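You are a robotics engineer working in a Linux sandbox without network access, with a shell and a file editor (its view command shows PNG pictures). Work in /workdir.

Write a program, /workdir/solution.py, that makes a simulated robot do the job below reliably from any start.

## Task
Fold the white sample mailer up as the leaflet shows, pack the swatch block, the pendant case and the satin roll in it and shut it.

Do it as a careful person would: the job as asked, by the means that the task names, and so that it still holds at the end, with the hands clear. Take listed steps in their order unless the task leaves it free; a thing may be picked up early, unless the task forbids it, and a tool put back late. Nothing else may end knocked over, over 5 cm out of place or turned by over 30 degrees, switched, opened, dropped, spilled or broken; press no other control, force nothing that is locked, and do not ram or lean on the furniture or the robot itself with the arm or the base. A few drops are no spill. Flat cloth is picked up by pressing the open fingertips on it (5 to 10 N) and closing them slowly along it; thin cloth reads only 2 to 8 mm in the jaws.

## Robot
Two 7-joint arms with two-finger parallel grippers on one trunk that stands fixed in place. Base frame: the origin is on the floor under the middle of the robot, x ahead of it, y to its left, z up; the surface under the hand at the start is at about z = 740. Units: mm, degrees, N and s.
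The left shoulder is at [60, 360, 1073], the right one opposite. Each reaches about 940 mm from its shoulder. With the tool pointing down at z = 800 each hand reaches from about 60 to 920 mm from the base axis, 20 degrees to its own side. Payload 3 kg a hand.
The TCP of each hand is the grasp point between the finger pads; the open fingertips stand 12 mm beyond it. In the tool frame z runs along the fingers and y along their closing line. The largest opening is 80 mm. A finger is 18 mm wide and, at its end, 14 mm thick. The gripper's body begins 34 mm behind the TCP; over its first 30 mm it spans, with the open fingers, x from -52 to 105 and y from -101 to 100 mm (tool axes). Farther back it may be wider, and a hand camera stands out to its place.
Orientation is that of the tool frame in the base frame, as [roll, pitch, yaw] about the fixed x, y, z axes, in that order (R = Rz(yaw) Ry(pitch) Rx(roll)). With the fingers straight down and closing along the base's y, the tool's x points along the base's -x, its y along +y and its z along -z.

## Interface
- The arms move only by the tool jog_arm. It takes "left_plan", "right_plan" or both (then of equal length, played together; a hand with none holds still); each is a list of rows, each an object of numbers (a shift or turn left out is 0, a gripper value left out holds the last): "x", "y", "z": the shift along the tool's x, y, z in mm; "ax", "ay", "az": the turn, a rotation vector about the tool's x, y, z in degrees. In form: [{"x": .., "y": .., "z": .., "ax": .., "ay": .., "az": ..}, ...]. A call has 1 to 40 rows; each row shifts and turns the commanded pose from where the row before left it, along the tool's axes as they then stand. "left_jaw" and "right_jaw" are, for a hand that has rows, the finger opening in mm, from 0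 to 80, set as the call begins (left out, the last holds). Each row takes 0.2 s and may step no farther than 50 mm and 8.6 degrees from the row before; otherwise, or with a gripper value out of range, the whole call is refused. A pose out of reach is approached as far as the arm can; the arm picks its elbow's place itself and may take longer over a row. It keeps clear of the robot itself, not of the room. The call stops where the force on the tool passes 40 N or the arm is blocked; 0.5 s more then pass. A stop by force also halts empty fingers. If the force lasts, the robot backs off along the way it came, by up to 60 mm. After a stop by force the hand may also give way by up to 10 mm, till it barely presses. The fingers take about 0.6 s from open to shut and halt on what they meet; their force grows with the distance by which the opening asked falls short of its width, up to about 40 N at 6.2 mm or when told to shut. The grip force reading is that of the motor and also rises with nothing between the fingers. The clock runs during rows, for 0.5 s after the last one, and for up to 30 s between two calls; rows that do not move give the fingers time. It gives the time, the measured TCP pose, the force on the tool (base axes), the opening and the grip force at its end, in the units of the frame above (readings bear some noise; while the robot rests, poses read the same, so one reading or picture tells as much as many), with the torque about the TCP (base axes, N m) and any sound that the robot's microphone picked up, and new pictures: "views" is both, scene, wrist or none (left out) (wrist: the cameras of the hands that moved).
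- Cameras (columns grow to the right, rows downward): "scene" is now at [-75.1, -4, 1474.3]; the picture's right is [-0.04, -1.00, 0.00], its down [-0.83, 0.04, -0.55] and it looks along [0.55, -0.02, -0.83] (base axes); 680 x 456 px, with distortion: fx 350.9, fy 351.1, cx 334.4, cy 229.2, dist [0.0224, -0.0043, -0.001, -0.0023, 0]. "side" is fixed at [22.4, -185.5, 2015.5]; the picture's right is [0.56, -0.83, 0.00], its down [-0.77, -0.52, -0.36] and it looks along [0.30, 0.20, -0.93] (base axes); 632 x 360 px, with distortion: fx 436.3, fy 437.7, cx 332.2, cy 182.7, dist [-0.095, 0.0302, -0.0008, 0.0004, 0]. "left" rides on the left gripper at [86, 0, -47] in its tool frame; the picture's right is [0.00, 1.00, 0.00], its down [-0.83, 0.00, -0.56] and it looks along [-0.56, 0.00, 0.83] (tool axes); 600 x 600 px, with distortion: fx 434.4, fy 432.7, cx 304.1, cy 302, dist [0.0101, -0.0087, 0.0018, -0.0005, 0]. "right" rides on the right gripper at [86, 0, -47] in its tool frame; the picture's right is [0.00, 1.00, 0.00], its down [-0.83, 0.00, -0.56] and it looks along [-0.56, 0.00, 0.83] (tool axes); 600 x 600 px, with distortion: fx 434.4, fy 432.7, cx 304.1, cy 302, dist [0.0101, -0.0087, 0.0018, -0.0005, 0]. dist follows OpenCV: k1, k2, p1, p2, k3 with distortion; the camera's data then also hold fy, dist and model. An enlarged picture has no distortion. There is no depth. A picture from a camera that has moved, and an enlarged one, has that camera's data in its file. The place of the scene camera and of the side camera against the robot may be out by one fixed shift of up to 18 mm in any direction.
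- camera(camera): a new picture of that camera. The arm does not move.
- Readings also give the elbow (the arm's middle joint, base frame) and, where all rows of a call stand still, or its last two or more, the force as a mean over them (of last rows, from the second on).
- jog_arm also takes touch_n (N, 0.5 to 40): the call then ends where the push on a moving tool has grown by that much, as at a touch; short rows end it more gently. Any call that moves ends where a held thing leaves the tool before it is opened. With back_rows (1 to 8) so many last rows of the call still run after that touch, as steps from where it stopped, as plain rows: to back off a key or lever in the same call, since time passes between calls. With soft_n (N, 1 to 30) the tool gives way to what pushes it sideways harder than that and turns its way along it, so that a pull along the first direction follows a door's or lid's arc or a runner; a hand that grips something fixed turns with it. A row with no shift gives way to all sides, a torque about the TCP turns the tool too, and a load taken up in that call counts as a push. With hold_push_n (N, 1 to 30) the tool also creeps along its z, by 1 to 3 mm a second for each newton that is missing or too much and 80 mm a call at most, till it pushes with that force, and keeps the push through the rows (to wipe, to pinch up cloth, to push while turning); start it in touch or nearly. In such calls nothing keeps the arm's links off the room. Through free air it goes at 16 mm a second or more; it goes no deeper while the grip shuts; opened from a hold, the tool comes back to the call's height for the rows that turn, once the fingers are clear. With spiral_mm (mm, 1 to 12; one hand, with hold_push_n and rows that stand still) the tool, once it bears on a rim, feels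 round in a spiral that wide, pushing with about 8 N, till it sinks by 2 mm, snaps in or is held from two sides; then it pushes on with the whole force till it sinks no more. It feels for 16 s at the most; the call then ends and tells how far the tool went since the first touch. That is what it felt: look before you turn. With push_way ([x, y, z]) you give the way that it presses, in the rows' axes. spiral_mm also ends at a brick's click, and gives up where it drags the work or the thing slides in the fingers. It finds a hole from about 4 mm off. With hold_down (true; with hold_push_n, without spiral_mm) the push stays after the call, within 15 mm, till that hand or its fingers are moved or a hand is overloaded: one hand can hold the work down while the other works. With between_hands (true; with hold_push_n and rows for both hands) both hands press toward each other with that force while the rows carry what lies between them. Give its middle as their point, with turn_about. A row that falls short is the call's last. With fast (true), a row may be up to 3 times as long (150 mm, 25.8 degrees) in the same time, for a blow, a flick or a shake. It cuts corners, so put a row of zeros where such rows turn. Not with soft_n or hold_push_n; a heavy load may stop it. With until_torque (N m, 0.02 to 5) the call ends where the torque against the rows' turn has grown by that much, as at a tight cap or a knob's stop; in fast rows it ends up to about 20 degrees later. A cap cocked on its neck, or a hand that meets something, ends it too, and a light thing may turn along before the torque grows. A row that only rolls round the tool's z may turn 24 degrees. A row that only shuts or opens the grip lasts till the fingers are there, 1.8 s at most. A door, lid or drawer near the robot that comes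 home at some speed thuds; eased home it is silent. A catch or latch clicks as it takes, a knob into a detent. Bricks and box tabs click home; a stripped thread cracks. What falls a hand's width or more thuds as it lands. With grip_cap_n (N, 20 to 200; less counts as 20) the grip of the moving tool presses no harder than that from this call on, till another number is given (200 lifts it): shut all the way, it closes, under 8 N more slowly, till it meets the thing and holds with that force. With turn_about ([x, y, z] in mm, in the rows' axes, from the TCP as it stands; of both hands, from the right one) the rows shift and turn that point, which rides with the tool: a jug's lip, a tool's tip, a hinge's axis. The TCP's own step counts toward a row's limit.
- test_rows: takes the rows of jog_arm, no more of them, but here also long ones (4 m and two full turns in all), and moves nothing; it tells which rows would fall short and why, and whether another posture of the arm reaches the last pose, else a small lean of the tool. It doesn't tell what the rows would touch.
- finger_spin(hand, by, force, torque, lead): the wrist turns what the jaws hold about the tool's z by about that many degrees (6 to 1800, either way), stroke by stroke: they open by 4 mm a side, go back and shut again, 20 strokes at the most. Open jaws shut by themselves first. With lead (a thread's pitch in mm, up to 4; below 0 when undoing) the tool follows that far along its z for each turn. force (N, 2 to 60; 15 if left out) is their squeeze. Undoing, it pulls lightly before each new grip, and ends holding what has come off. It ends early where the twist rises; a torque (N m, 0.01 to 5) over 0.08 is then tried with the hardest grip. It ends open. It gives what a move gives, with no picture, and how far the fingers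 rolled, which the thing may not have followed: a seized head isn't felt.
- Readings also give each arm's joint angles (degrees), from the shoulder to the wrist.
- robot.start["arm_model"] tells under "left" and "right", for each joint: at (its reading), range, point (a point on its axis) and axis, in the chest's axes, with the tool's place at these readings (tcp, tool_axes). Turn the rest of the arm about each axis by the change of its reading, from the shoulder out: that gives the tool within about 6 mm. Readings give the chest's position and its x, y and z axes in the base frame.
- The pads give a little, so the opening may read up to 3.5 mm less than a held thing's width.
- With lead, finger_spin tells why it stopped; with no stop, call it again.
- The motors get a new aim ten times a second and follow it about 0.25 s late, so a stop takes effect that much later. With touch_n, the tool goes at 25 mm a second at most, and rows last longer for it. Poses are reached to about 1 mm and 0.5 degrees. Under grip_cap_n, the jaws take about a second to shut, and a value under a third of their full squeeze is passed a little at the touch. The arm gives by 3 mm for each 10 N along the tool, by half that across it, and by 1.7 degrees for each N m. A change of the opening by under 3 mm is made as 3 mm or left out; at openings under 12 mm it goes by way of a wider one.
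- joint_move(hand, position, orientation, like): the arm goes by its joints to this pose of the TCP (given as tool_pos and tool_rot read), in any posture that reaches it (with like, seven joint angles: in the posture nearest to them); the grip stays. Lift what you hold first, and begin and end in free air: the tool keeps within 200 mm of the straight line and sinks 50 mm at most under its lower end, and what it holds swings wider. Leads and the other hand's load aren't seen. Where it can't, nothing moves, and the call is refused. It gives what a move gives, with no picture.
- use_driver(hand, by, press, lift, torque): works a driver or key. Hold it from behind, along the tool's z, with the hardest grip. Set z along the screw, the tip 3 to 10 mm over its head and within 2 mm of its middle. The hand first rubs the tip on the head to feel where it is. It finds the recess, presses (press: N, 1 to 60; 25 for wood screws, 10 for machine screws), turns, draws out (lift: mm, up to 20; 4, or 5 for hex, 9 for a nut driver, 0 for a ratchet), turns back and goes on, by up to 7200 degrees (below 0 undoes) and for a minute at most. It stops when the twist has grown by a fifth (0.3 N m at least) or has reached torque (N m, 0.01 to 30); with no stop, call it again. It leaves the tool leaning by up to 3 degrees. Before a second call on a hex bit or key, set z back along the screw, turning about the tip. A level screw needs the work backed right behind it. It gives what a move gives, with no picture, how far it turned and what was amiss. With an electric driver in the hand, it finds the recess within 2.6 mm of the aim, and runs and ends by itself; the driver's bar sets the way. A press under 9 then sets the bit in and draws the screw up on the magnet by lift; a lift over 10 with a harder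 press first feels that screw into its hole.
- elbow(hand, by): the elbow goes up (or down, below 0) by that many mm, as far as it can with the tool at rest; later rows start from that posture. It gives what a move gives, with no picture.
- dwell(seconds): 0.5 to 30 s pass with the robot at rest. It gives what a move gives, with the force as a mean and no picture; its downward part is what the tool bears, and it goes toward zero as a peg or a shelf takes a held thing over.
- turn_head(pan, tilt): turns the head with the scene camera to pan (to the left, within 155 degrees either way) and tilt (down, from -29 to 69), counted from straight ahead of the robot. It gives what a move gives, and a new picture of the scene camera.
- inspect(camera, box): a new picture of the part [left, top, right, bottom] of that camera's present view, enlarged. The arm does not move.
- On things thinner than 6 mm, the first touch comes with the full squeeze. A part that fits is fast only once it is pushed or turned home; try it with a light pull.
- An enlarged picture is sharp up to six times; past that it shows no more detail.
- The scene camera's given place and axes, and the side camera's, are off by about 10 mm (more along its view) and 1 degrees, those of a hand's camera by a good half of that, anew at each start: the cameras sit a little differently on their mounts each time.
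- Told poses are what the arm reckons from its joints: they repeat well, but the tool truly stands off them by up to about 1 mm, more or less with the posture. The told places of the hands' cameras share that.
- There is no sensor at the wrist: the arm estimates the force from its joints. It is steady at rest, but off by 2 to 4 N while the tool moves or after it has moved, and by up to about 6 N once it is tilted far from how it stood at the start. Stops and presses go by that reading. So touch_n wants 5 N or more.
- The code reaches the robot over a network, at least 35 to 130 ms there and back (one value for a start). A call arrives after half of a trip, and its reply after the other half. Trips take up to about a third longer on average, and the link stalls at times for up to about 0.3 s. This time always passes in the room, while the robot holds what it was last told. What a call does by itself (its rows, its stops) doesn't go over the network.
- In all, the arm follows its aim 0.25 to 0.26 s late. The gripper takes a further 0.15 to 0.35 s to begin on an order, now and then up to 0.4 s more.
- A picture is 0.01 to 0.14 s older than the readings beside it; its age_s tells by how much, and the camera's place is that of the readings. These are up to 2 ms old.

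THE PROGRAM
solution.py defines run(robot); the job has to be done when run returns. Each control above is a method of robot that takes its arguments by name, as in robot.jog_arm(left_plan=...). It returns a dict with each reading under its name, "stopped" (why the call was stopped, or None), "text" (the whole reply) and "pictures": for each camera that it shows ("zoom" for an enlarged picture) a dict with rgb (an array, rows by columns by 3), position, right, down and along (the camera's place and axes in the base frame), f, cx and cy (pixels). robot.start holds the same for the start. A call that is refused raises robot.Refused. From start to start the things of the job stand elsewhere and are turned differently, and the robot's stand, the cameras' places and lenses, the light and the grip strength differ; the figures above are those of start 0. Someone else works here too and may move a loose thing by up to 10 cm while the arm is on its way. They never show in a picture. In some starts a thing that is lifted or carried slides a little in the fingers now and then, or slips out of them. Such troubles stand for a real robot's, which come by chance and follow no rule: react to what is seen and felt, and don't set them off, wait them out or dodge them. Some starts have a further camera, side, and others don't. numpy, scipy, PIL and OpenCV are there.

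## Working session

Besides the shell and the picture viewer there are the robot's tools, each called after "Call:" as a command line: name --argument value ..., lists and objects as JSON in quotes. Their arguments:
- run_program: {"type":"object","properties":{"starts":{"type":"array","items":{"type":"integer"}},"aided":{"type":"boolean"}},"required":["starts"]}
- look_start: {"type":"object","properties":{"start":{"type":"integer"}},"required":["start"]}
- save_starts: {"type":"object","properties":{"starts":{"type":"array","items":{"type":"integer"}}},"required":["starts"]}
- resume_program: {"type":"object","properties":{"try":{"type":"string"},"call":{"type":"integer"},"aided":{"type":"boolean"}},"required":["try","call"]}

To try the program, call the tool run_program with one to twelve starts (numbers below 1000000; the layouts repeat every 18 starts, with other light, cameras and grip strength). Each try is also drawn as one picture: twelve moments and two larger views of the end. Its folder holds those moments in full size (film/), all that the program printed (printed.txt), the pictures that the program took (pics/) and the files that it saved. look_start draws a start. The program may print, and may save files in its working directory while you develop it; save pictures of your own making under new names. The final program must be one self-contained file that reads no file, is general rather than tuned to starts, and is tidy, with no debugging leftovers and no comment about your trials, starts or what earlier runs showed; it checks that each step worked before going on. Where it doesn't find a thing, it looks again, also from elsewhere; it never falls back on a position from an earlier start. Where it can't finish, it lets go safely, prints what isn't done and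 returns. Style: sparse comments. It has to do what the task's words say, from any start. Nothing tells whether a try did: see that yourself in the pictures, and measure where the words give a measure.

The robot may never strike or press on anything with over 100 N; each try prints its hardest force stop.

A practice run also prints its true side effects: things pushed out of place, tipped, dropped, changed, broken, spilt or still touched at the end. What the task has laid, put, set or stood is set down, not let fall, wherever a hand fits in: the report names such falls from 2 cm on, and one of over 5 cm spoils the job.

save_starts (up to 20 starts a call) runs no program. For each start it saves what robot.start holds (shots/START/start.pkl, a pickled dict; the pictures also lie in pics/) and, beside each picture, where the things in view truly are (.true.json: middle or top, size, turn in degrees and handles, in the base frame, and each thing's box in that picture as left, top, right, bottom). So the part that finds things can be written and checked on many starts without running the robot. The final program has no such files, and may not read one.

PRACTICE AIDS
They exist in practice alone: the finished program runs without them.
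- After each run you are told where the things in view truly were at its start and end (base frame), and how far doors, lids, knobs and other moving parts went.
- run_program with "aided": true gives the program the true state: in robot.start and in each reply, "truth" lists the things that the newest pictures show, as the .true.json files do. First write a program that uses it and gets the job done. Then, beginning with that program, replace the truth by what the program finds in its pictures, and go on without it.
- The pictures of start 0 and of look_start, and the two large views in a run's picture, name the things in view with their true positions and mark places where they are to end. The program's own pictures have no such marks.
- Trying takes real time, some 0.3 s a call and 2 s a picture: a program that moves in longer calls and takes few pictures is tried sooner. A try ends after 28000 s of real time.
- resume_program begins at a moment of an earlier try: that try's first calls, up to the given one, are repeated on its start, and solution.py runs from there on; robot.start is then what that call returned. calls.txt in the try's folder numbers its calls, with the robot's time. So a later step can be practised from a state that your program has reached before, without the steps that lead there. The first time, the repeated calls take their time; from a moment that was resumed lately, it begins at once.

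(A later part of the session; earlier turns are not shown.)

```bash
cd /workdir/dev; cat mk.sh lg; cat lib.py mv.py s_trv.py s_all.py
```

```text
#!/bin/bash
cd /workdir/dev; cat lib.py kin.py model.py mv.py "$@" | sed 's/^def run(robot)/def main(robot)/' > ../solution.py
cat >> ../solution.py <<'F'
def run(robot):
    try: main(robot)
    except Halt: pass
F
python3 -m py_compile ../solution.py
#!/bin/bash
cd /workdir; for d in $(ls -d runs/* | tail -${1:-1}); do echo == $d $(tail -1 $d/calls.txt); grep -E "${2:-.}" $d/log.txt | sed -E 's/[LR](be|fe|i|o|t)=(8[6-9]|9[0-3]) //g'; done
import numpy as np, json, math, re
from scipy.spatial.transform import Rotation as Rot
np.set_printoptions(precision=1, suppress=True, linewidth=200)
A=lambda *a: np.array(a,float)
def unit(v):
    v=np.asarray(v,float); return v/np.linalg.norm(v)
def rotv(axis,deg): return Rot.from_rotvec(unit(axis)*np.radians(deg)).as_matrix()
def frame(z,x=None,y=None):
    z=unit(z)
    if x is not None:
        x=np.asarray(x,float); x=unit(x-z*(x@z)); y=np.cross(z,x)
    else:
        y=np.asarray(y,float); y=unit(y-z*(y@z)); x=np.cross(y,z)
    return np.column_stack([x,y,z])
SH={'back wall':'B','front wall':'F','lid':'lid','tuck flap':'tuck'}
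for a,c in (('left','L'),('right','R')):
    SH.update({a+' back ear':c+'be',a+' front ear':c+'fe',a+' outer wall':c+'o',a+' wall top':c+'t',a+' inner wall':c+'i',a+' lid wing':c+'w'})
class Halt(Exception): pass
class Bot:
    def __init__(s,robot):
        s.r=robot; s.pressing=set(); s.last=robot.start; s.truth={}; s.n=0; s.note(robot.start); s.cmd={h:s.pose(h) for h in ('left','right')}
    def halt(s):
        s.call('camera',camera='scene'); log('HALT',s.angles(),s.truth['m']['centre'],s.truth['m']['yaw']); raise Halt()
    def note(s,r):
        if 'left_tool_pos' in r: s.last=r
        for t in r.get('truth') or []: s.truth[t['name'].replace('white sample mailer','m').strip()]=dict(t,time=s.last['time'])
        return r
    def call(s,name,**k):
        s.n+=1
        return s.note(getattr(s.r,name)(**k))
    def pose(s,h):
        return np.array(s.last[h+'_tool_pos'],float),Rot.from_euler('xyz',s.last[h+'_tool_rot'],degrees=True).as_matrix()
    def force(s,h): return np.array(s.last[h+'_force'])
    def go(s,left=None,right=None,step=30,turn=7,**k):
        W={h:w for h,w in (('left',left),('right',right)) if w is not None}
        W={h:([w] if isinstance(w,tuple) else list(w)) for h,w in W.items()}
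        m=max(len(w) for w in W.values())
        for h in W: W[h]=[s.cmd[h]]+W[h]+[W[h][-1]]*(m-len(W[h]))
        poses={h:[] for h in W}
        for i in range(m):
            n=1
            for h,w in W.items():
                n=max(n,math.ceil(np.linalg.norm(w[i+1][0]-w[i][0])/step-1e-6),math.ceil(np.degrees(Rot.from_matrix(w[i][1].T@w[i+1][1]).magnitude())/turn-1e-6))
            for h,w in W.items():
                (p0,R0),(p1,R1)=w[i],w[i+1]
                rv=Rot.from_matrix(R0.T@R1).as_rotvec()
                poses[h]+=[(p0+(p1-p0)*j/n,R0@Rot.from_rotvec(rv*j/n).as_matrix()) for j in range(1,n+1)]
        N=len(next(iter(poses.values()))); i=0; cur=dict(s.cmd)
        def rows(P):
            return [dict(zip(('x','y','z','ax','ay','az'),map(float,np.r_[R0.T@(p1-p0),Rot.from_matrix(R0.T@R1).as_rotvec(degrees=True)]))) for (p0,R0),(p1,R1) in zip(P,P[1:])]
        while i<N:
            r=s.call('jog_arm',**{h+'_plan':rows([cur[h]]+poses[h][i:i+40]) for h in W},**{h+'_plan':[dict(x=0)]*min(40,N-i) for h in s.pressing if h not in W},**k)
            if r['stopped'] and 'held thing left' in r['stopped']:
                log('  left tool',s.n,r['stopped'][:40]); i+=int(re.search(r'row (\d+)',r['stopped'])[1])-1; cur={h:s.pose(h) for h in W}
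                r=dict(r,stopped=None); continue
            if r['stopped']:
                if 'as much as was asked' not in r['stopped']: log('  stopped:',s.n,r['stopped'][:100]); s.halt()
                break
            i=min(N,i+40); cur={h:poses[h][i-1] for h in W}
        for h,w in W.items():
            e=np.linalg.norm(s.pose(h)[0]-w[-1][0])
            s.cmd[h]=s.pose(h) if (r['stopped'] or e>8 or 'hold_push_n' in k) else w[-1]
            if e>15 and 'hold_push_n' not in k and not r['stopped']:
                log('  SHORT',h,round(e,1),[l for l in r['text'].split('\n') if ': [' not in l and '_' not in l.split(':')[0]])
                if e>25: s.halt()
        if 'sound' in r['text'] or 'heard' in r['text']: log('  SOUND',s.n,[l for l in r['text'].split('\n') if 'sound' in l or 'heard' in l])
        return r
    def wait(s,hands,n=3,**k):
        r=s.call('jog_arm',**{h+'_plan':[dict(x=0)]*n for h in hands},**k)
        if 'hold_push_n' in k:
            for h in hands: s.cmd[h]=s.pose(h)
        return r
    def angles(s,fresh=True):
        return ' '.join(f"{SH[n[2:]]}={t['now']:.0f}" for n,t in sorted(s.truth.items()) if 'now' in t and n.startswith('m ') and abs(t['now'])>1.5 and (not fresh or t['time']>=s.last['time']-.5))
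class Box:
    def __init__(s,c,yaw,z=740.):
        a=np.radians(yaw); s.yaw=yaw; s.c=A(c[0],c[1],z); s.M=np.array([[np.cos(a),-np.sin(a),0],[np.sin(a),np.cos(a),0],[0,0,1]])
    def P(s,*p): return s.c+s.M@np.array(p if len(p)==3 else p[0],float)
    def inv(s,p): return s.M.T@(np.asarray(p,float)-s.c)
    def at(s,p,R,pt=(0,0,0)):
        R=s.M@R
        return (s.P(p)-R@np.array(pt,float),R)
def tbox(b):
    m=b.truth['m']; return Box(m['centre'],m['yaw'])
U,V,W=np.eye(3)
LOG=open('log.txt','w')
def log(*a): print(*a,file=LOG,flush=True)
def report(b,tag,views='scene'):
    if views: b.call('camera',camera=views)
    m=b.truth['m']
    log(b.n,tag,'|',b.angles(),'| m',m['centre'],m['yaw'],m['tilt'],'F',b.force('left'),b.force('right'))
def zoom(b,P,hw=60,camera='scene'):
    p=b.cam; X=np.asarray(P,float)-p['position']; z=X@p['along']
    q=A(p['f']*(X@p['right'])/z+p['cx'],p['f']*(X@p['down'])/z+p['cy'])
    return b.call('inspect',camera=camera,box=[int(max(0,q[0]-hw*1.5)),int(max(0,q[1]-hw)),int(min(679,q[0]+hw*1.5)),int(min(455,q[1]+hw))])

def tip(b,B,h,pt):
    p,R=b.pose(h); return B.inv(p+R@A(*pt))
def st(b,B,h,pt,tag):
    p,R=b.cmd[h]
    log(b.n,tag,'tip',tip(b,B,h,pt),'cmd',B.inv(p+R@A(*pt)),'F',B.M.T@b.force(h),'gap',b.last[h+'_finger_gap'])
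def ori(xdir,lu=0,lv=0):
    a=np.radians(xdir); R=frame(z=-W,x=A(np.cos(a),np.sin(a),0)); l=math.hypot(lu,lv)
    return rotv(A(-lv,lu,0),l)@R if l>1e-6 else R
def hori(xdir,lean):
    a=np.radians(xdir); return ori(xdir,lean*np.cos(a),lean*np.sin(a))
def ik(a,p,R,q,it=60,pull=.15):
    q=q.copy()
    for k in range(it):
        pp,RR,P,X=a.fk(q)
        e=np.r_[(p-pp)/300,Rot.from_matrix(R@RR.T).as_rotvec()]
        J=np.vstack([np.cross(X,pp-P).T/300,X.T]); Ji=J.T@np.linalg.inv(J@J.T+1e-4*np.eye(6))
        d=Ji@e
        if k<it-6:
            mid=a.lim.mean(1); half=(a.lim[:,1]-a.lim[:,0])/2
            g=-((q-mid)/half)**7*2; g[2]-=q[2]*.5
            d+=(np.eye(7)-Ji@J)@g*pull
        n=np.abs(d).max()
        q=np.clip(q+d*min(1,.35/max(n,1e-9)),a.lim[:,0],a.lim[:,1])
        if n<1e-4: break
    pp,RR,_,_=a.fk(q)
    return q,np.linalg.norm(p-pp)+5*np.degrees(Rot.from_matrix(R@RR.T).magnitude())
def posture(a,poses):
    best=None
    for j7 in (-170,-45,80):
        q=np.radians([20,10,0,125,0,50,j7]); Q=[]; m=1e9
        for p,R in poses:
            q,e=ik(a,p,R,q); Q.append(q); m=min(m,np.degrees(min((q-a.lim[:,0]).min(),(a.lim[:,1]-q).min()))-e)
        if best is None or m>best[0]: best=(m,Q[0])
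    return best
def jmove(b,h,pose,then=()):
    m,q=posture(b.arm[h],[pose]+list(then))
    r=b.call('joint_move',hand=h,position=[float(x) for x in pose[0]],orientation=[float(x) for x in Rot.from_matrix(pose[1]).as_euler('xyz',degrees=True)],like=[float(x) for x in np.degrees(q)])
    b.cmd[h]=pose if np.linalg.norm(b.pose(h)[0]-pose[0])<4 else b.pose(h)
    if m<5 or r['stopped']: log('  jmove',h,'margin',round(m),r['stopped'],r[h+'_joint angles'])
def up(pose,d): return (pose[0]+A(0,0,d),pose[1])
def setup(robot):
    b=Bot(robot); b.arm={h:Arm(MODEL[h]) for h in MODEL}; return b
def park(b,h):
    p,R=b.cmd[h]; s=1 if h=='left' else -1
    b.go(**{h:(A(p[0],p[1],max(p[2],1000)),R)},step=45)
    jmove(b,h,(A(380,520 if s>0 else -330,1080),frame(z=-W,x=A(-1,0,0))))
def box(b):
    b.call('camera',camera='scene'); return tbox(b)
def feel(b,B,h,p,R,pt,d=-W,most=4):
    for k in range(1,most+1):
        goal=A(*p)+d*3*k; b.go(**{h:B.at(goal,R,pt)},step=3); t=tip(b,B,h,pt)
        if (goal-t)@d>1.6: break
    log('  feel',h,k,t-A(*p),B.M.T@b.force(h))
    return t
def touch(b,B,h,p,R,pt,above=7,n=6):
    b.go(**{h:B.at(A(*p)+A(0,0,above),R,pt)})
    return feel(b,B,h,p,R,pt)[2]
def way(b,h,d): return [float(x) for x in b.cmd[h][1].T@unit(d)]
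def hold(b,B,h,p,R,pt=(0,0,12),n=24,drag=(0,0,0)):
    d=A(*drag)-W-.33*B.M.T@unit((B.P(p)-A(60,360 if h=='left' else -360,0))*A(1,1,0))
    b.go(**{h:B.at(A(*p)+A(0,0,10),R,pt)}); f0=b.force(h)
    b.go(**{h:B.at(A(*p)+A(0,0,2),R,pt)},step=4)
    b.wait([h],7,hold_push_n=n,hold_down=True,push_way=way(b,h,B.M@d)); b.bias=f0
    log('hold',B.M.T@(b.force(h)-f0))
def sync(b,h): b.cmd[h]=b.pose(h)
def lift(b,h,d):
    b.go(**{h:up(b.cmd[h],d)},step=45); sync(b,h)
def ang(b,n): return b.truth['m '+n]['now']

def unhold(b,h,d=30):
    sync(b,h); b.go(**{h:up(b.cmd[h],d)},step=15); sync(b,h)
def rep(b,B,t,h=None,q=None):
    b.call('camera',camera='scene'); b.call('camera',camera='side'); m=b.truth['m']
    log(b.n,t,'|',b.angles(),'| m',B.inv(m['centre'])[:2],round(m['yaw']-B.yaw),m['tilt'],'L',B.M.T@b.force('left'),'R',B.M.T@b.force('right'),tip(b,B,h,q) if h else '')
def travel(b,h,pose,then=(),safe=300):
    p,R=b.cmd[h]; z=740+safe
    if p[2]<z-5: b.go(**{h:(A(p[0],p[1],z),R)},step=45)
    high=up(pose,max(0,z-pose[0][2])); s=1 if h=='left' else -1
    for k,t in enumerate((0,.25,.5,.75)):
        via=(high[0]+t*(A(450,s*250,high[0][2])-high[0]),high[1])
        try: _jmove(b,h,via,[pose]+list(then)); break
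        except b.r.Refused as e: log('  refused',h,t,via[0],e)
    else: b.halt()
    if k: b.go(**{h:[high,pose]},step=45)
    elif high[0][2]>pose[0][2]+1: b.go(**{h:pose},step=45)
_jmove=jmove
jmove=travel
def park(b,h):
    s=1 if h=='left' else -1
    travel(b,h,(A(380,560 if s>0 else -380,1100),frame(z=-W,x=A(-1,0,0))))
CAM=A(86,0,-47)
def eye(B,target,az,obl,dist):
    R=hori(az,obl-27); c,n=cs(obl); e=A(*target)+dist*A(n*cs(az)[0],n*cs(az)[1],c)
    return B.at(e,R,CAM)
def own(B,h):
    d=B.inv(A(60,360 if h=='left' else -360,0)); return np.degrees(np.arctan2(d[1],d[0]))
SEEN=open('seen.jsonl','w')
def see(b,B,h,tag,target=(0,0,0),az=None,obl=15,dist=430):
    az=own(B,h) if az is None else az
    for t,o,d in ((0,0,1),(0,10,1),(.3,10,.95),(.5,15,.9),(1,20,.85)):
        e=eye(B,target,az+t*((own(B,h)-az+180)%360-180),obl+o,dist*d)
        if posture(b.arm[h],[e,up(e,max(0,1040-e[0][2]))])[0]>4: break
        log('  eye unreachable',t,o,d)
    travel(b,h,e)
    return snap(b,B,h,tag)
def snap(b,B,h,tag):
    r=b.call('camera',camera=h); p=r['pictures'][h]
    import pickle
    pickle.dump(dict(pic=p,tag=tag,hand=h,truth=b.truth,last={k:v for k,v in b.last.items() if k not in('pictures','truth')}),open(f'{b.n:03d}_{tag}.pkl','wb'))
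    m=b.truth['m']; log(b.n,'SEE',tag,'|',b.angles(),'| m',B.inv(m['centre'])[:2],round(m['yaw']-B.yaw),m['tilt'])
    return tbox(b)
def rep(b,B,t,h=None,q=None):
    log(b.n,t,'L',B.M.T@b.force('left'),'R',B.M.T@b.force('right'),tip(b,B,h,q) if h else '')
def run(robot):
    b=setup(robot); B=tbox(b); B0=B
    park(b,'left'); park(b,'right'); B=box(b)
    Y=max(b.truth[n]['centre'][1] for n in ('swatch block','satin roll','pendant case'))+75
    x0=np.clip(460,B.c[0]-15,B.c[0]+105); y2=np.clip(Y+275,200,300)
    B=see(b,B,'right','cal',(0,80,0),obl=25); see(b,B,'right','cal',(0,80,0),az=own(B,'right')+70,obl=25); park(b,'right')
    for d in (-80,80,0): B=see(b,B,'left','cal',(0,80,0),az=own(B,'left')+d)
    front(b,B)
    park(b,'right'); B=see(b,B,'left','front',(0,80,0)); park(b,'left')
    T=Box((x0,np.clip(B0.c[1]+20,100,260)),-15); carry(b,B,T,wide=True); park(b,'right')
    B=see(b,T,'left','carried',(0,80,0)); park(b,'left')
    back(b,B); park(b,'right')
    B=see(b,B,'left','back'); park(b,'left')
    T=Box((x0,y2),-90); carry(b,B,T); park(b,'right')
    B=see(b,T,'left','carried'); park(b,'left')
    brace(b,B,1); B=see(b,B,'left','braced',(-60,0,0),az=180,obl=25,dist=380)
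    ear(b,B,-1,back_ear(-1,58,172)); ear(b,B,-1,front_ear(-1,72,172,5,8),jm=False)
    B=see(b,B,'left','lears',(-60,0,0),az=180,obl=25,dist=380)
    double(b,B); away(b,B,1)
    B=see(b,B,'right','double',(60,0,0),az=0,obl=25,dist=380)
    ear(b,B,1,back_ear(1,90,172)); ear(b,B,1,front_ear(1,90,172,5,0),jm=False)
    B=see(b,B,'right','rears',(60,0,0),az=0,obl=25,dist=380)
    roll(b,B,1,True); clamp(b,B,1); undouble(b,B)
    B=see(b,B,'left','rside',(-60,0,0),az=180,obl=25,dist=380)
    roll(b,B,-1,True); unclamp(b,B,-1); park(b,'left'); unclamp(b,B,1); park(b,'right')
    B=see(b,B,'left','sides'); park(b,'left')
    if np.hypot(B.c[0]-60,B.c[1]+44+360)>770:
        T=Box((B.c[0],Y+150),-90); carry(b,B,T,v=-71.5); park(b,'right'); B=see(b,T,'left','carried'); park(b,'left')
    pack(b,B); park(b,'right')
    B=see(b,B,'left','packed'); park(b,'left')
    L=lid_frame(ang(b,'back wall'),ang(b,'lid')); wings(b,B,L); park(b,'right')
    B=see(b,B,'left','wings'); park(b,'left')
    shut(b,B,lid_frame(ang(b,'back wall'),0)[0]); park(b,'right')
    B=see(b,B,'left','shut'); park(b,'left')
```

```bash
cd /workdir/dev; cat s_front.py s_back.py s_side.py s_pack.py s_lid.py
```

```text
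def cs(a): return np.cos(np.radians(a)),np.sin(np.radians(a))
def front(b,B):
    RL=hori(-90,-35); pt=(-6,0,12); u=40; q=(0,-14,12)
    hp=(-25,15,3)
    jmove(b,'left',B.at(A(*hp)+A(0,0,200),RL,pt),[B.at(hp,RL,pt)])
    hold(b,B,'left',hp,RL,pt,n=25,drag=(0,-.3,0))
    R=ori(0,0,1)
    jmove(b,'right',B.at((u+60,-150,150),R,q),[B.at((u,-130,0),R,q),B.at((u,-30,10),R,q)])
    b.go(right=B.at((u,-130,30),R,q),right_jaw=0)
    h=touch(b,B,'right',(u,-117,3),R,q)-3
    b.go(right=[B.at((u,-117,h+7),R,q),B.at((u,-129,h+7),R,q),B.at((u,-129,h+.4),R,q)]); f0=b.force('right')
    h+=.4
    b.go(right=B.at((u,-120,h),R,q),step=3)
    e=tip(b,B,'right',q)[1]; log('edge',e); r0=-71.5-e-4
    b.go(right=B.at((u,-71.5-r0,h),R,q),step=3)
    def arc(a,r,lv=0): return B.at((u,-71.5-r*cs(a)[0],h+r*cs(a)[1]),ori(0,min(12,max(0,a-45)*.3),lv),q)
    b.go(right=[arc(a,r0,1) for a in np.arange(4,46,4)]); rep(b,B,45,'right',q)
    b.go(right=[arc(a,47-(a-50)*.1,-(a-45)*.25) for a in np.arange(50,91,8)]+[arc(a,43.5,-12) for a in np.arange(98,131,8)])
    unhold(b,'left'); b.go(left=B.at((-100,150,200),RL,pt),step=45)
    b.go(right=B.at((u,-39,10),ori(0,12,-8),q),touch_n=14,step=2); rep(b,B,'end','right',q)
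    p=tip(b,B,'right',q); a0=np.degrees(np.arctan2(p[2]-h,-71.5-p[1]))
    b.go(right=[arc(a,43.5,-10) for a in np.arange(a0-4,66,-6)]+[arc(66,80,-10)]); rep(b,B,'rel')
def carry(b,B,T,u=30,wide=False,v=-77):
    R=ori(0,0,-6 if v<-75 else 0)
    jmove(b,'right',B.at((u,v-3,110),R),[T.at((u,v-3,45),R)])
    b.go(right=B.at((u,v-3,90),R),right_jaw=50)
    b.go(right=B.at((u,v,44),R))
    b.wait(['right'],1,right_jaw=0,grip_cap_n=20); b.wait(['right'],4); rep(b,B,'grip'); log('gap',b.last['right_finger_gap'],b.last['right_grasp_force'])
    c=B.P(u,v,0); d=T.P(u,v,0); path=[]; c1=A(c[0]+10,max(c[1]+70,d[1]+60),c[2]) if wide else c; K=Box((0,0),B.yaw); K.c=c1; path=[K.at((0,0,45.5),R)]; c=c1
    for t in np.linspace(0,1,13):
        K=Box((0,0),B.yaw+(T.yaw-B.yaw)*t); K.c=c+(d-c)*t
        path.append(K.at((0,0,45.5),R))
    b.go(right=path+[T.at((u,v,44),R)],turn=3,step=15)
    b.wait(['right'],4,right_jaw=30); b.go(right=T.at((u,v-3,100),R)); rep(b,T,'moved')
def back(b,B):
    RH=hori(-90,25); hp=(-20,-44,3); k=(6,0,12)
    jmove(b,'right',B.at(A(*hp)+A(0,0,120),RH,(0,0,12)),[B.at(hp,RH,(0,0,12))])
    b.go(right=[B.at((-20,-25,80),RH,k),B.at((-20,-32,20),RH,k)],right_jaw=0)
    hold(b,B,'right',hp,RH,(6,0,12),n=22,drag=(0,.2,0))
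    q=(0,-14,12); R=ori(180,0,-1); u=0; h=0
    def pol(th,r,lean,off=0): return B.at((u,71.5+r*cs(th)[0]-off*cs(lean)[1],h+r*cs(th)[1]-off*cs(lean)[0]),hori(90,lean),(-9,0,12))
    jmove(b,'left',B.at((u,318,150),R,q),[B.at((u,318,0),R,q),pol(70,120,50),pol(88,43,42),pol(138,43,10)])
    b.go(left=B.at((u,300,30),R,q),left_jaw=0)
    h=touch(b,B,'left',(u,300,3),R,q)-3; log('table',h)
    b.go(left=[B.at((u,300,h+7),R,q),B.at((u,316,h+7),R,q),B.at((u,316,h+.4),R,q)]); h+=.4
    b.go(left=B.at((u,307.5,h),R,q),step=3); rep(b,B,'edge','left',q)
    b.go(left=[B.at((u,71.5+(236-a*.16)*cs(a)[0],h+(236-a*.16)*cs(a)[1]),R,q) for a in np.arange(2,31,2)])
    b.go(left=[B.at((u,71.5+(239-a*.26)*cs(a)[0],h+(239-a*.26)*cs(a)[1]),R,q) for a in np.arange(28,9,-3)])
    b.go(left=B.at((u,314,h+40),R,q),step=3); rep(b,B,'off','left',q)
    q=(-9,0,12)
    b.go(left=[B.at((u,330,45),R,(0,-14,12)),B.at((u,335,40),hori(90,18),q),B.at((u,325,8),hori(90,18),q)])
    b.go(left=pol(6,236,18,17),step=8)
    for a0,a1 in ((8,16),(18,30)):
        b.go(left=[pol(a,236-a*.12,min(58,18+(a-6)*2),17) for a in np.arange(a0,a1+1,2)])
    def at(v,w,lean): return B.at((u,v,h+w),hori(90,lean),q)
    b.go(left=[pol(*x) for x in ((40,213,66),(50,211,70),(60,208,74),(71,205,76))],step=12); rep(b,B,71,'left',q)
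    b.go(left=[pol(*x) for x in ((70,165,76),(69,120,64),(70,80,55))],step=10); rep(b,B,70,'left',q)
    b.go(left=[at(106,74,40),at(113,68,25),at(112,45,25)],step=10); rep(b,B,'hop','left',q)
    b.go(left=[at(108,31,25),at(95,35,34)]+[pol(*x) for x in ((68,42,37),(80,42,39),(95,42,36),(110,42,30),(118,41.5,25),(124,39.5,22))],step=8); rep(b,B,124,'left',q)
    b.go(left=[pol(a,40,22-(a-124)*.4) for a in np.arange(126,150,2)],touch_n=10); rep(b,B,'end','left',q)
    p=tip(b,B,'left',q); a0=np.degrees(np.arctan2(p[2]-h,p[1]-71.5))
    b.go(left=[pol(a,41,min(42,14+(140-a)*.6)) for a in np.arange(a0-4,68,-4)]+[B.at((u,150,50),hori(90,42),q),B.at((u,220,150),hori(90,20),q)]); rep(b,B,'rel')
    unhold(b,'right',14); b.go(right=[B.at((-20,-32,20),RH,k),B.at((-20,-25,80),RH,k),B.at((-20,-60,120),RH,k)]); rep(b,B,'free','left',q)
def sori(s,xd,lu=0,lv=0): return ori(xd if s>0 else 180-xd,s*lu,lv)
def hand(s): return 'right' if s>0 else 'left'
def ear_pt(s,k,wall,a,d,h,off=0):
    c,n=cs(a); cb,sb=cs(wall); t=d*n-off*c
    return (s*(104.7+d*c+off*n),k*(71.5+h*cb-t*sb),1.5+h*sb+t*cb)
def back_ear(s,wall,top):
    q=(0,s*54,12); e=(-9,s*54,12)
    p=A(*ear_pt(s,1,wall,0,56,30,16))
    P=[(p+A(s*55,0,40),sori(s,0,25),q),(p+A(s*55,0,0),sori(s,0,25),q),(p,sori(s,0,25),q)]
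    for a in range(0,91,15):
        l=np.interp(a,(0,45,90),(25,18,12)); P.append((ear_pt(s,1,wall,a,56,30,2),sori(s,-a,l*cs(a)[0]+a/18,-l*cs(a)[1]),q))
    arc=lambda a: (ear_pt(s,1,wall,a,50,30,1.5),sori(s,-90,5,-np.interp(a,(90,150),(12,18))),e)
    P+=[arc(a) for a in np.linspace(100,top,8)]
    return P,[arc(a) for a in np.linspace(top-8,80,12)]+[arc(62),(A(*arc(62)[0])+A(s*15,0,55),)+arc(62)[1:]]
def front_ear(s,wall,top,lu=0,lv=0):
    R=sori(s,-90,lu,lv); q=(0,s*47,12)
    def arc(a,x=0):
        c,n=cs(a); return (ear_pt(s,-1,wall,a,np.interp(a,(130,170),(50,46)),30,9*abs(c)+7*abs(n)+1.5+x),R,q)
    p=A(*arc(0,16)[0])
    P=[(p+A(s*20,0,60),R,q),(p+A(s*20,0,0),R,q),(p,R,q)]+[arc(a) for a in np.linspace(0,top,15)]
    return P,[arc(a) for a in np.linspace(top-8,80,12)]+[arc(66),(A(*arc(66)[0])+A(s*15,0,55),R,q)]
def brace(b,B,s,first=True):
    h=hand(s); R=sori(s,-90,8); p=(s*135,0,3); q=(0,0,12)
    if first: jmove(b,h,B.at((s*150,0,130),R,q),[B.at(p,R,q)])
    b.go(**{h:B.at((s*135,0,80),R,q),h+'_jaw':0})
    hold(b,B,h,p,R,q,n=20)
def away(b,B,s):
    h=hand(s); unhold(b,h,14); p,R=b.cmd[h]
    b.go(**{h:(B.P(s*190,0,110),R)})
def ear(b,B,s,paths,jm=True):
    h=hand(s); P,Q=[[B.at(*x) for x in X] for X in paths]
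    if jm: jmove(b,h,up(P[0],60),P)
    b.go(**{h:P[:3],h+'_jaw':80})
    n=len(P); m=3+(n-3)//3
    for i,j in ((3,m),(m,m+(n-3)//3),(m+(n-3)//3,n)):
        b.go(**{h:P[i:j]},step=10); rep(b,B,'ear',h,(0,s*54,12))
    b.go(**{h:Q},step=8); rep(b,B,'rel')
def erect(b,B,s,k,stay=False):
    h=hand(s); b.wait([h],1,**{h+'_jaw':0})
    R=sori(s,-90,14,-14 if k>0 else 0); q=(k*6,0,12)
    arc=lambda a,r: B.at((s*110,k*(71.5+r*cs(a)[0]),1.5+r*cs(a)[1]),R,q)
    b.go(**{h:[B.at((s*135,0,90),R,q),arc(100,88),arc(100,68)]})
    b.go(**{h:[arc(a,66) for a in range(104,137,4)]},touch_n=10); rep(b,B,'up',h,q)
    if stay:
        b.wait([h],5,hold_push_n=20,hold_down=True,push_way=way(b,h,B.M@(-W-.33*B.M.T@unit((b.cmd[h][0]-A(60,-s*360,0))*A(1,1,0))))); rep(b,B,'stay',h,q)
        return
    b.go(**{h:[arc(a,66+(136-a)*.1) for a in range(133,111,-3)]+[arc(112,90),B.at((s*160,0,100),R,q)]}); rep(b,B,'rel')
def roll(b,B,s,jm=False):
    h=hand(s); g=0; v=0 if s>0 else 8
    def out(u,w,l=-1): return B.at((s*u,v,w+z),sori(s,-90,l),(0,s*(g/2+14),12))
    def inn(u,w,l,g): return B.at((s*u,v,w+z),sori(s,-90,l),(0,s*g/2,12))
    def go(P,tag=None,**k):
        b.go(**{h:P},**k)
        if tag is not None: rep(b,B,tag,h,(0,s*(g/2+14),12))
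    z=0
    if jm: jmove(b,h,out(200,120),[out(228,0),inn(99,13,0,10)])
    go([out(200,90),out(230,30)],**{h+'_jaw':g})
    z=touch(b,B,h,(s*228,v,0),sori(s,-90,-1),(0,s*(g/2+14),12)); log('table',z)
    go([out(228,7),out(226,7),out(226,.4)]); go(out(217.5,.4),'pre',step=3)
    arc=lambda a,r,l=-1: out(108+r*cs(a)[0],.4+r*cs(a)[1],l)
    go([out(*x) for x in ((216.8,3),(215.5,8),(213,16),(208.5,27),(203,38))],'lift')
    go([out(*x) for x in ((206,33),(209,28),(212,23),(215,19),(218,16),(221,14),(226,13),(226,.6))],'low')
    go([out(217,.6)]+[arc(a,r) for a,r in ((3,107.5),(8,106),(15,104),(22,102.5),(30,101.5),(38,101))],38)
    go([arc(a,101) for a in range(44,77,8)],76)
    b.wait([h],5,**{h+'_jaw':56},grip_cap_n=200); g=56
    go([arc(a,101,(a-76)*.3) for a in (94,100)],100)
    top=lambda a,r,l: out(108+r*cs(a)[0],54.5+r*cs(a)[1],l)
    go([top(a,50,8) for a in range(118,151,8)],150)
    go([top(a,50,10) for a in range(158,183,8)],182)
    go([inn(74,43,10,g)],step=5)
    for g,u,w,l in ((44,75,34,7),(35,77,22,3),(28,83,16,1),(22,87.8,17,0),(18,91.8,18.5,0),(14,95.8,19.5,0)):
        go([inn(u,w,l,g)]*3,**{h+'_jaw':g})
    go([inn(100,19.5,0,9.5)]*4,'pinch',**{h+'_jaw':6}); log('gap',b.last[h+'_finger_gap'],b.last[h+'_grasp_force'])
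    for i in range(3):
        for n,j in ((22,6),(25,10.5)):
            r=b.wait([h],8,hold_push_n=n,**{h+'_jaw':j}); rep(b,B,'press',h,(0,0,12)); log('SOUND',r.get('heard'),r['stopped'])
        if tip(b,B,h,(0,0,12))[2]-z<10.4: break
def clamp(b,B,s):
    h=hand(s); R=sori(s,-90); q=(0,0,12); b.wait([h],2,**{h+'_jaw':26}); unhold(b,h,14)
    b.go(**{h:B.at((s*104.5,0,16),R,q)}); b.go(**{h:[B.at((s*104.5,-52,16),R,q),B.at((s*104.5,-52,11),R,q)]})
    b.wait([h],3,hold_push_n=8); b.wait([h],6,**{h+'_jaw':0},grip_cap_n=20); b.wait([h],5,hold_push_n=18,hold_down=True)
def unclamp(b,B,s):
    h=hand(s); sync(b,h); b.wait([h],4,**{h+'_jaw':30}); lift(b,h,90)
def undouble(b,B):
    R=ori(180); q=(0,0,12)
    unhold(b,'left',12); b.go(left=[B.at((-100,-5,70),R,q),B.at((-110,-30,90),R,q),B.at((-190,-30,120),R,q)]); rep(b,B,'undouble')
def double(b,B,u0=-106,u1=-94):
    h='left'; R=ori(180,0,3); q=(0,0,12)
    jmove(b,h,B.at((-170,0,130),R,q),[B.at((u1,0,48),R,q)])
    b.go(left=[B.at((u0,5,95),R,q),B.at((u0,12,70),R,q)],left_jaw=80); f0=b.force(h)
    b.go(left=B.at((u0,12,52),R,q),touch_n=5,step=2); rep(b,B,'touch',h,q)
    def rows(du,dv,n,**k):
        d=b.cmd[h][1].T@B.M@A(du,dv,0)/n
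        b.call('jog_arm',left_plan=[dict(x=float(d[0]),y=float(d[1]))]*n,**k); sync(b,h)
    rows(0,-16,8,hold_push_n=12); rep(b,B,'drag',h,q)
    for g in (73,66,59,52,45,38):
        rows((u1-u0)/6,.5,5,hold_push_n=22,left_jaw=g); rep(b,B,g,h,q)
    b.wait([h],5,hold_push_n=22,hold_down=True); rep(b,B,'hold',h,q)
def pack(b,B):
    for name,(u,v),wd,lean,sym in (('swatch block',(-44,2),45,0,180),('pendant case',(42,-26),52,0,90),('satin roll',(42,31),52,12,0)):
        t=b.truth[name]; K=Box(t['centre'],-90); travel(b,'right',K.at((0,0,170),hori(-90,0))); snap(b,B,'right','item'); t=b.truth[name]
        yaw=t['yaw'] if sym else 0
        if sym==180 and t['size'][0]<t['size'][1]: yaw+=90
        if sym: yaw=(yaw+sym/2)%sym-sym/2
        K=Box(t['centre'],yaw-90); R=hori(-90,lean); q=(0,0,12); d=10 if lean else 12
        z=t['centre'][2]+9-740-d
        b.go(right=K.at((0,0,110),R,q),step=45); snap(b,B,'right','near')
        b.go(right=K.at((0,0,z+25),R,q),right_jaw=wd+16,step=45)
        b.go(right=K.at((0,0,z),R,q),step=10)
        b.wait(['right'],7,right_jaw=0,grip_cap_n=20); log('gap',b.last['right_finger_gap'],b.last['right_grasp_force'])
        via=B.P(max(270,B.inv(K.c)[0]),-45,0)
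        b.go(right=[K.at((0,0,85),R,q),Box(via,K.yaw).at((0,0,85),R,q),Box(via,B.yaw).at((0,0,85),R,q),B.at((u,min(v,-10)-10,85),R,q),B.at((u,v-5,70),R,q),B.at((u,v,45),R,q)],step=40)
        snap(b,B,'right','held'); b.go(right=B.at((u,v,18 if lean else 12),R,q),step=8); log('F',b.force('right'))
        b.wait(['right'],4,right_jaw=wd+8)
        b.go(right=[B.at((u,v,45),R,q),B.at((u,v-10,75),R,q),B.at((u,min(v,0)-25,130),R,q)]); b.go(right=B.at((0,-10,170),hori(-90,0))); snap(b,B,'right','put')
def lid_frame(wall,lid):
    c,n=cs(wall+lid); return A(0,71.5+52.8*cs(wall)[0],1.5+52.8*cs(wall)[1]),A(0,c,n),A(0,-n,c)
def wing_pose(s,L,u,n,a,q,pitch=28,l=100):
    o,e,N=L; d=s*U*cs(a)[0]+N*cs(a)[1]
    return (o+s*U*u+N*n+e*l,frame(z=-d*cs(pitch)[0]-e*cs(pitch)[1],x=e),q)
def twist_path(s,L,a,d): return wing_pose(s,L,97.3+d*cs(a)[0],d*cs(a)[1],a,(0,0,12))
def push_path(s,L,u,n,g): return wing_pose(s,L,u,n-g/2,0,(9,0,12),l=106)
def wings(b,B,L):
    def go(f,X,tag=None,jaw=None,**k):
        if jaw is not None: k.update(left_jaw=jaw,right_jaw=jaw)
        b.go(**{hand(s):[B.at(*f(s,L,*x)) for x in X] for s in (1,-1)},**k)
        if tag is not None: rep(b,B,tag); log('gap',b.last['left_finger_gap'],b.last['right_finger_gap'])
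    for s in (1,-1): jmove(b,hand(s),up(B.at(*twist_path(s,L,0,100)),40),[B.at(*twist_path(s,L,*x)) for x in ((0,22),(55,22))]+[B.at(*push_path(s,L,72,4,6))])
    go(twist_path,[(0,90),(0,22)],jaw=50)
    go(twist_path,[(0,22)]*7,'pinch',jaw=0,grip_cap_n=20)
    go(twist_path,[(a,22) for a in range(5,56,5)],'twist')
    go(twist_path,[(a,22) for a in range(50,29,-5)]+[(30,22)]*2)
    go(twist_path,[(30,22)]*3,jaw=36)
    go(twist_path,[(30,62)],'rel')
    go(push_path,[(152,15,36),(137,15,36)],'edge')
    go(push_path,[(132,18,36),(127,24,36),(120,29.5,36),(110,33,36),(99,33.5,36),(90,32.5,36)],100,step=6)
    go(push_path,[(90,28,30)]*2+[(82,27.5,30)],120,jaw=30,step=4)
    go(push_path,[(82,20,22)]*2+[(70,19.5,22)],140,jaw=22,step=4)
    go(push_path,[(70,10,12)]*2+[(70,3,5)]*6,180,jaw=0,step=4)
    go(push_path,[(70,10,12)]*4,jaw=12)
    go(push_path,[(70,20,22)]*2+[(82,20,22)],jaw=22,step=4)
    go(push_path,[(82,28,30)]*2+[(90,28,30),(100,28,30),(112,28,30)],'rel',jaw=30,step=3)
    go(push_path,[(190,28,30)],'off')
LID,TUCK,UT=139.2,46.5,35
def lid_axes(lam): c,n=cs(lam); return A(0,-n,c),A(0,-c,-n)
def tuck_grip(o,lam,tau,d):
    t=lid_axes(lam+tau)[0]; return (o+UT*U+LID*lid_axes(lam)[0]+d*t,frame(z=-t,x=-U),(0,0,12))
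def tuck_push(o,lam,tau,d,g=46,off=0):
    t,m=lid_axes(lam+tau); p=o+UT*U+LID*lid_axes(lam)[0]
    if d>=TUCK: return (p+TUCK*t-1.5*m*cs(tau)[1]+W*off,ori(180,0,15),(0,-g/2-7,12))
    psi=np.degrees(np.arcsin((d*cs(tau)[1]+1.5-1.5*cs(tau)[0])/g))
    return (p+d*t-1.5*m,ori(180,0,90-lam-psi),(0,-g/2,12))
def lid_press(o,lam,psi,g=46,l=95,off=0):
    e,N=lid_axes(lam); return (o+UT*U+l*e-(1.5+off)*N,ori(180,0,90-lam-psi),(0,g/2,12))
PUSH=[(0,27,47),(2,38,47),(5,50,47),(8,61,47),(12,72,47),(17,82,38),(22,90,36),(28,94,33),(35,98,31),(42,101,28),(50,103,26),(57,105,24),(65,106,23),(71,106,22),(76,106,22)]
def shut(b,B,o):
    R=hori(0,42); p=(110.5,0,55)
    jmove(b,'right',B.at((170,0,150),R,(0,0,12)),[B.at(p,R,(0,0,12))]); b.wait(['right'],4,right_jaw=0)
    b.go(right=B.at((110.5,0,65),R,(0,0,12))); b.go(right=B.at((110.5,0,48),R,(0,0,12)),touch_n=6,step=2)
    b.wait(['right'],5,hold_push_n=20,hold_down=True,push_way=way(b,'right',B.M@A(-.05,0,-1))); rep(b,B,'hold','right',(0,0,12))
    def go(f,X,tag=None,jaw=None,**k):
        if jaw is not None: k.update(left_jaw=jaw)
        b.go(left=[B.at(*f(o,*x)) for x in X],**k)
        if tag is not None: rep(b,B,tag)
    jmove(b,'left',B.at(*tuck_grip(o,-4,0,110)),[B.at(*tuck_grip(o,-4,55,18))]+[B.at(*tuck_push(o,*x)) for x in PUSH[::4]])
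    go(tuck_grip,[(-4,0,80),(-4,0,18)],jaw=46)
    go(tuck_grip,[(-4,0,18)]*7,jaw=0,grip_cap_n=20)
    go(tuck_grip,[(-4,a,18) for a in range(5,56,5)],'twist')
    go(tuck_grip,[(-4+(55-a)/7,a,18) for a in range(51,26,-4)]+[(0,27,18)]*2)
    go(tuck_grip,[(0,27,18)]*3,jaw=46); go(tuck_grip,[(0,27,62)],'rel')
    go(tuck_push,[(0,27,47,46,20),(0,27,47,46,3)],'edge')
    for i in range(0,15,3): go(tuck_push,PUSH[i:i+3],PUSH[i+2],step=8)
    go(lid_press,[(77,20),(78,10),(80,2)],'roll',step=5)
    go(lid_press,[(86,2),(92,2)],'press',step=4)
    go(lid_press,[(90,2),(90,2,46,95,30),(90,2,46,95,100)],'off')
    unhold(b,'right',14); b.go(right=B.at((170,0,130),R,(0,0,12))); rep(b,B,'free')
```

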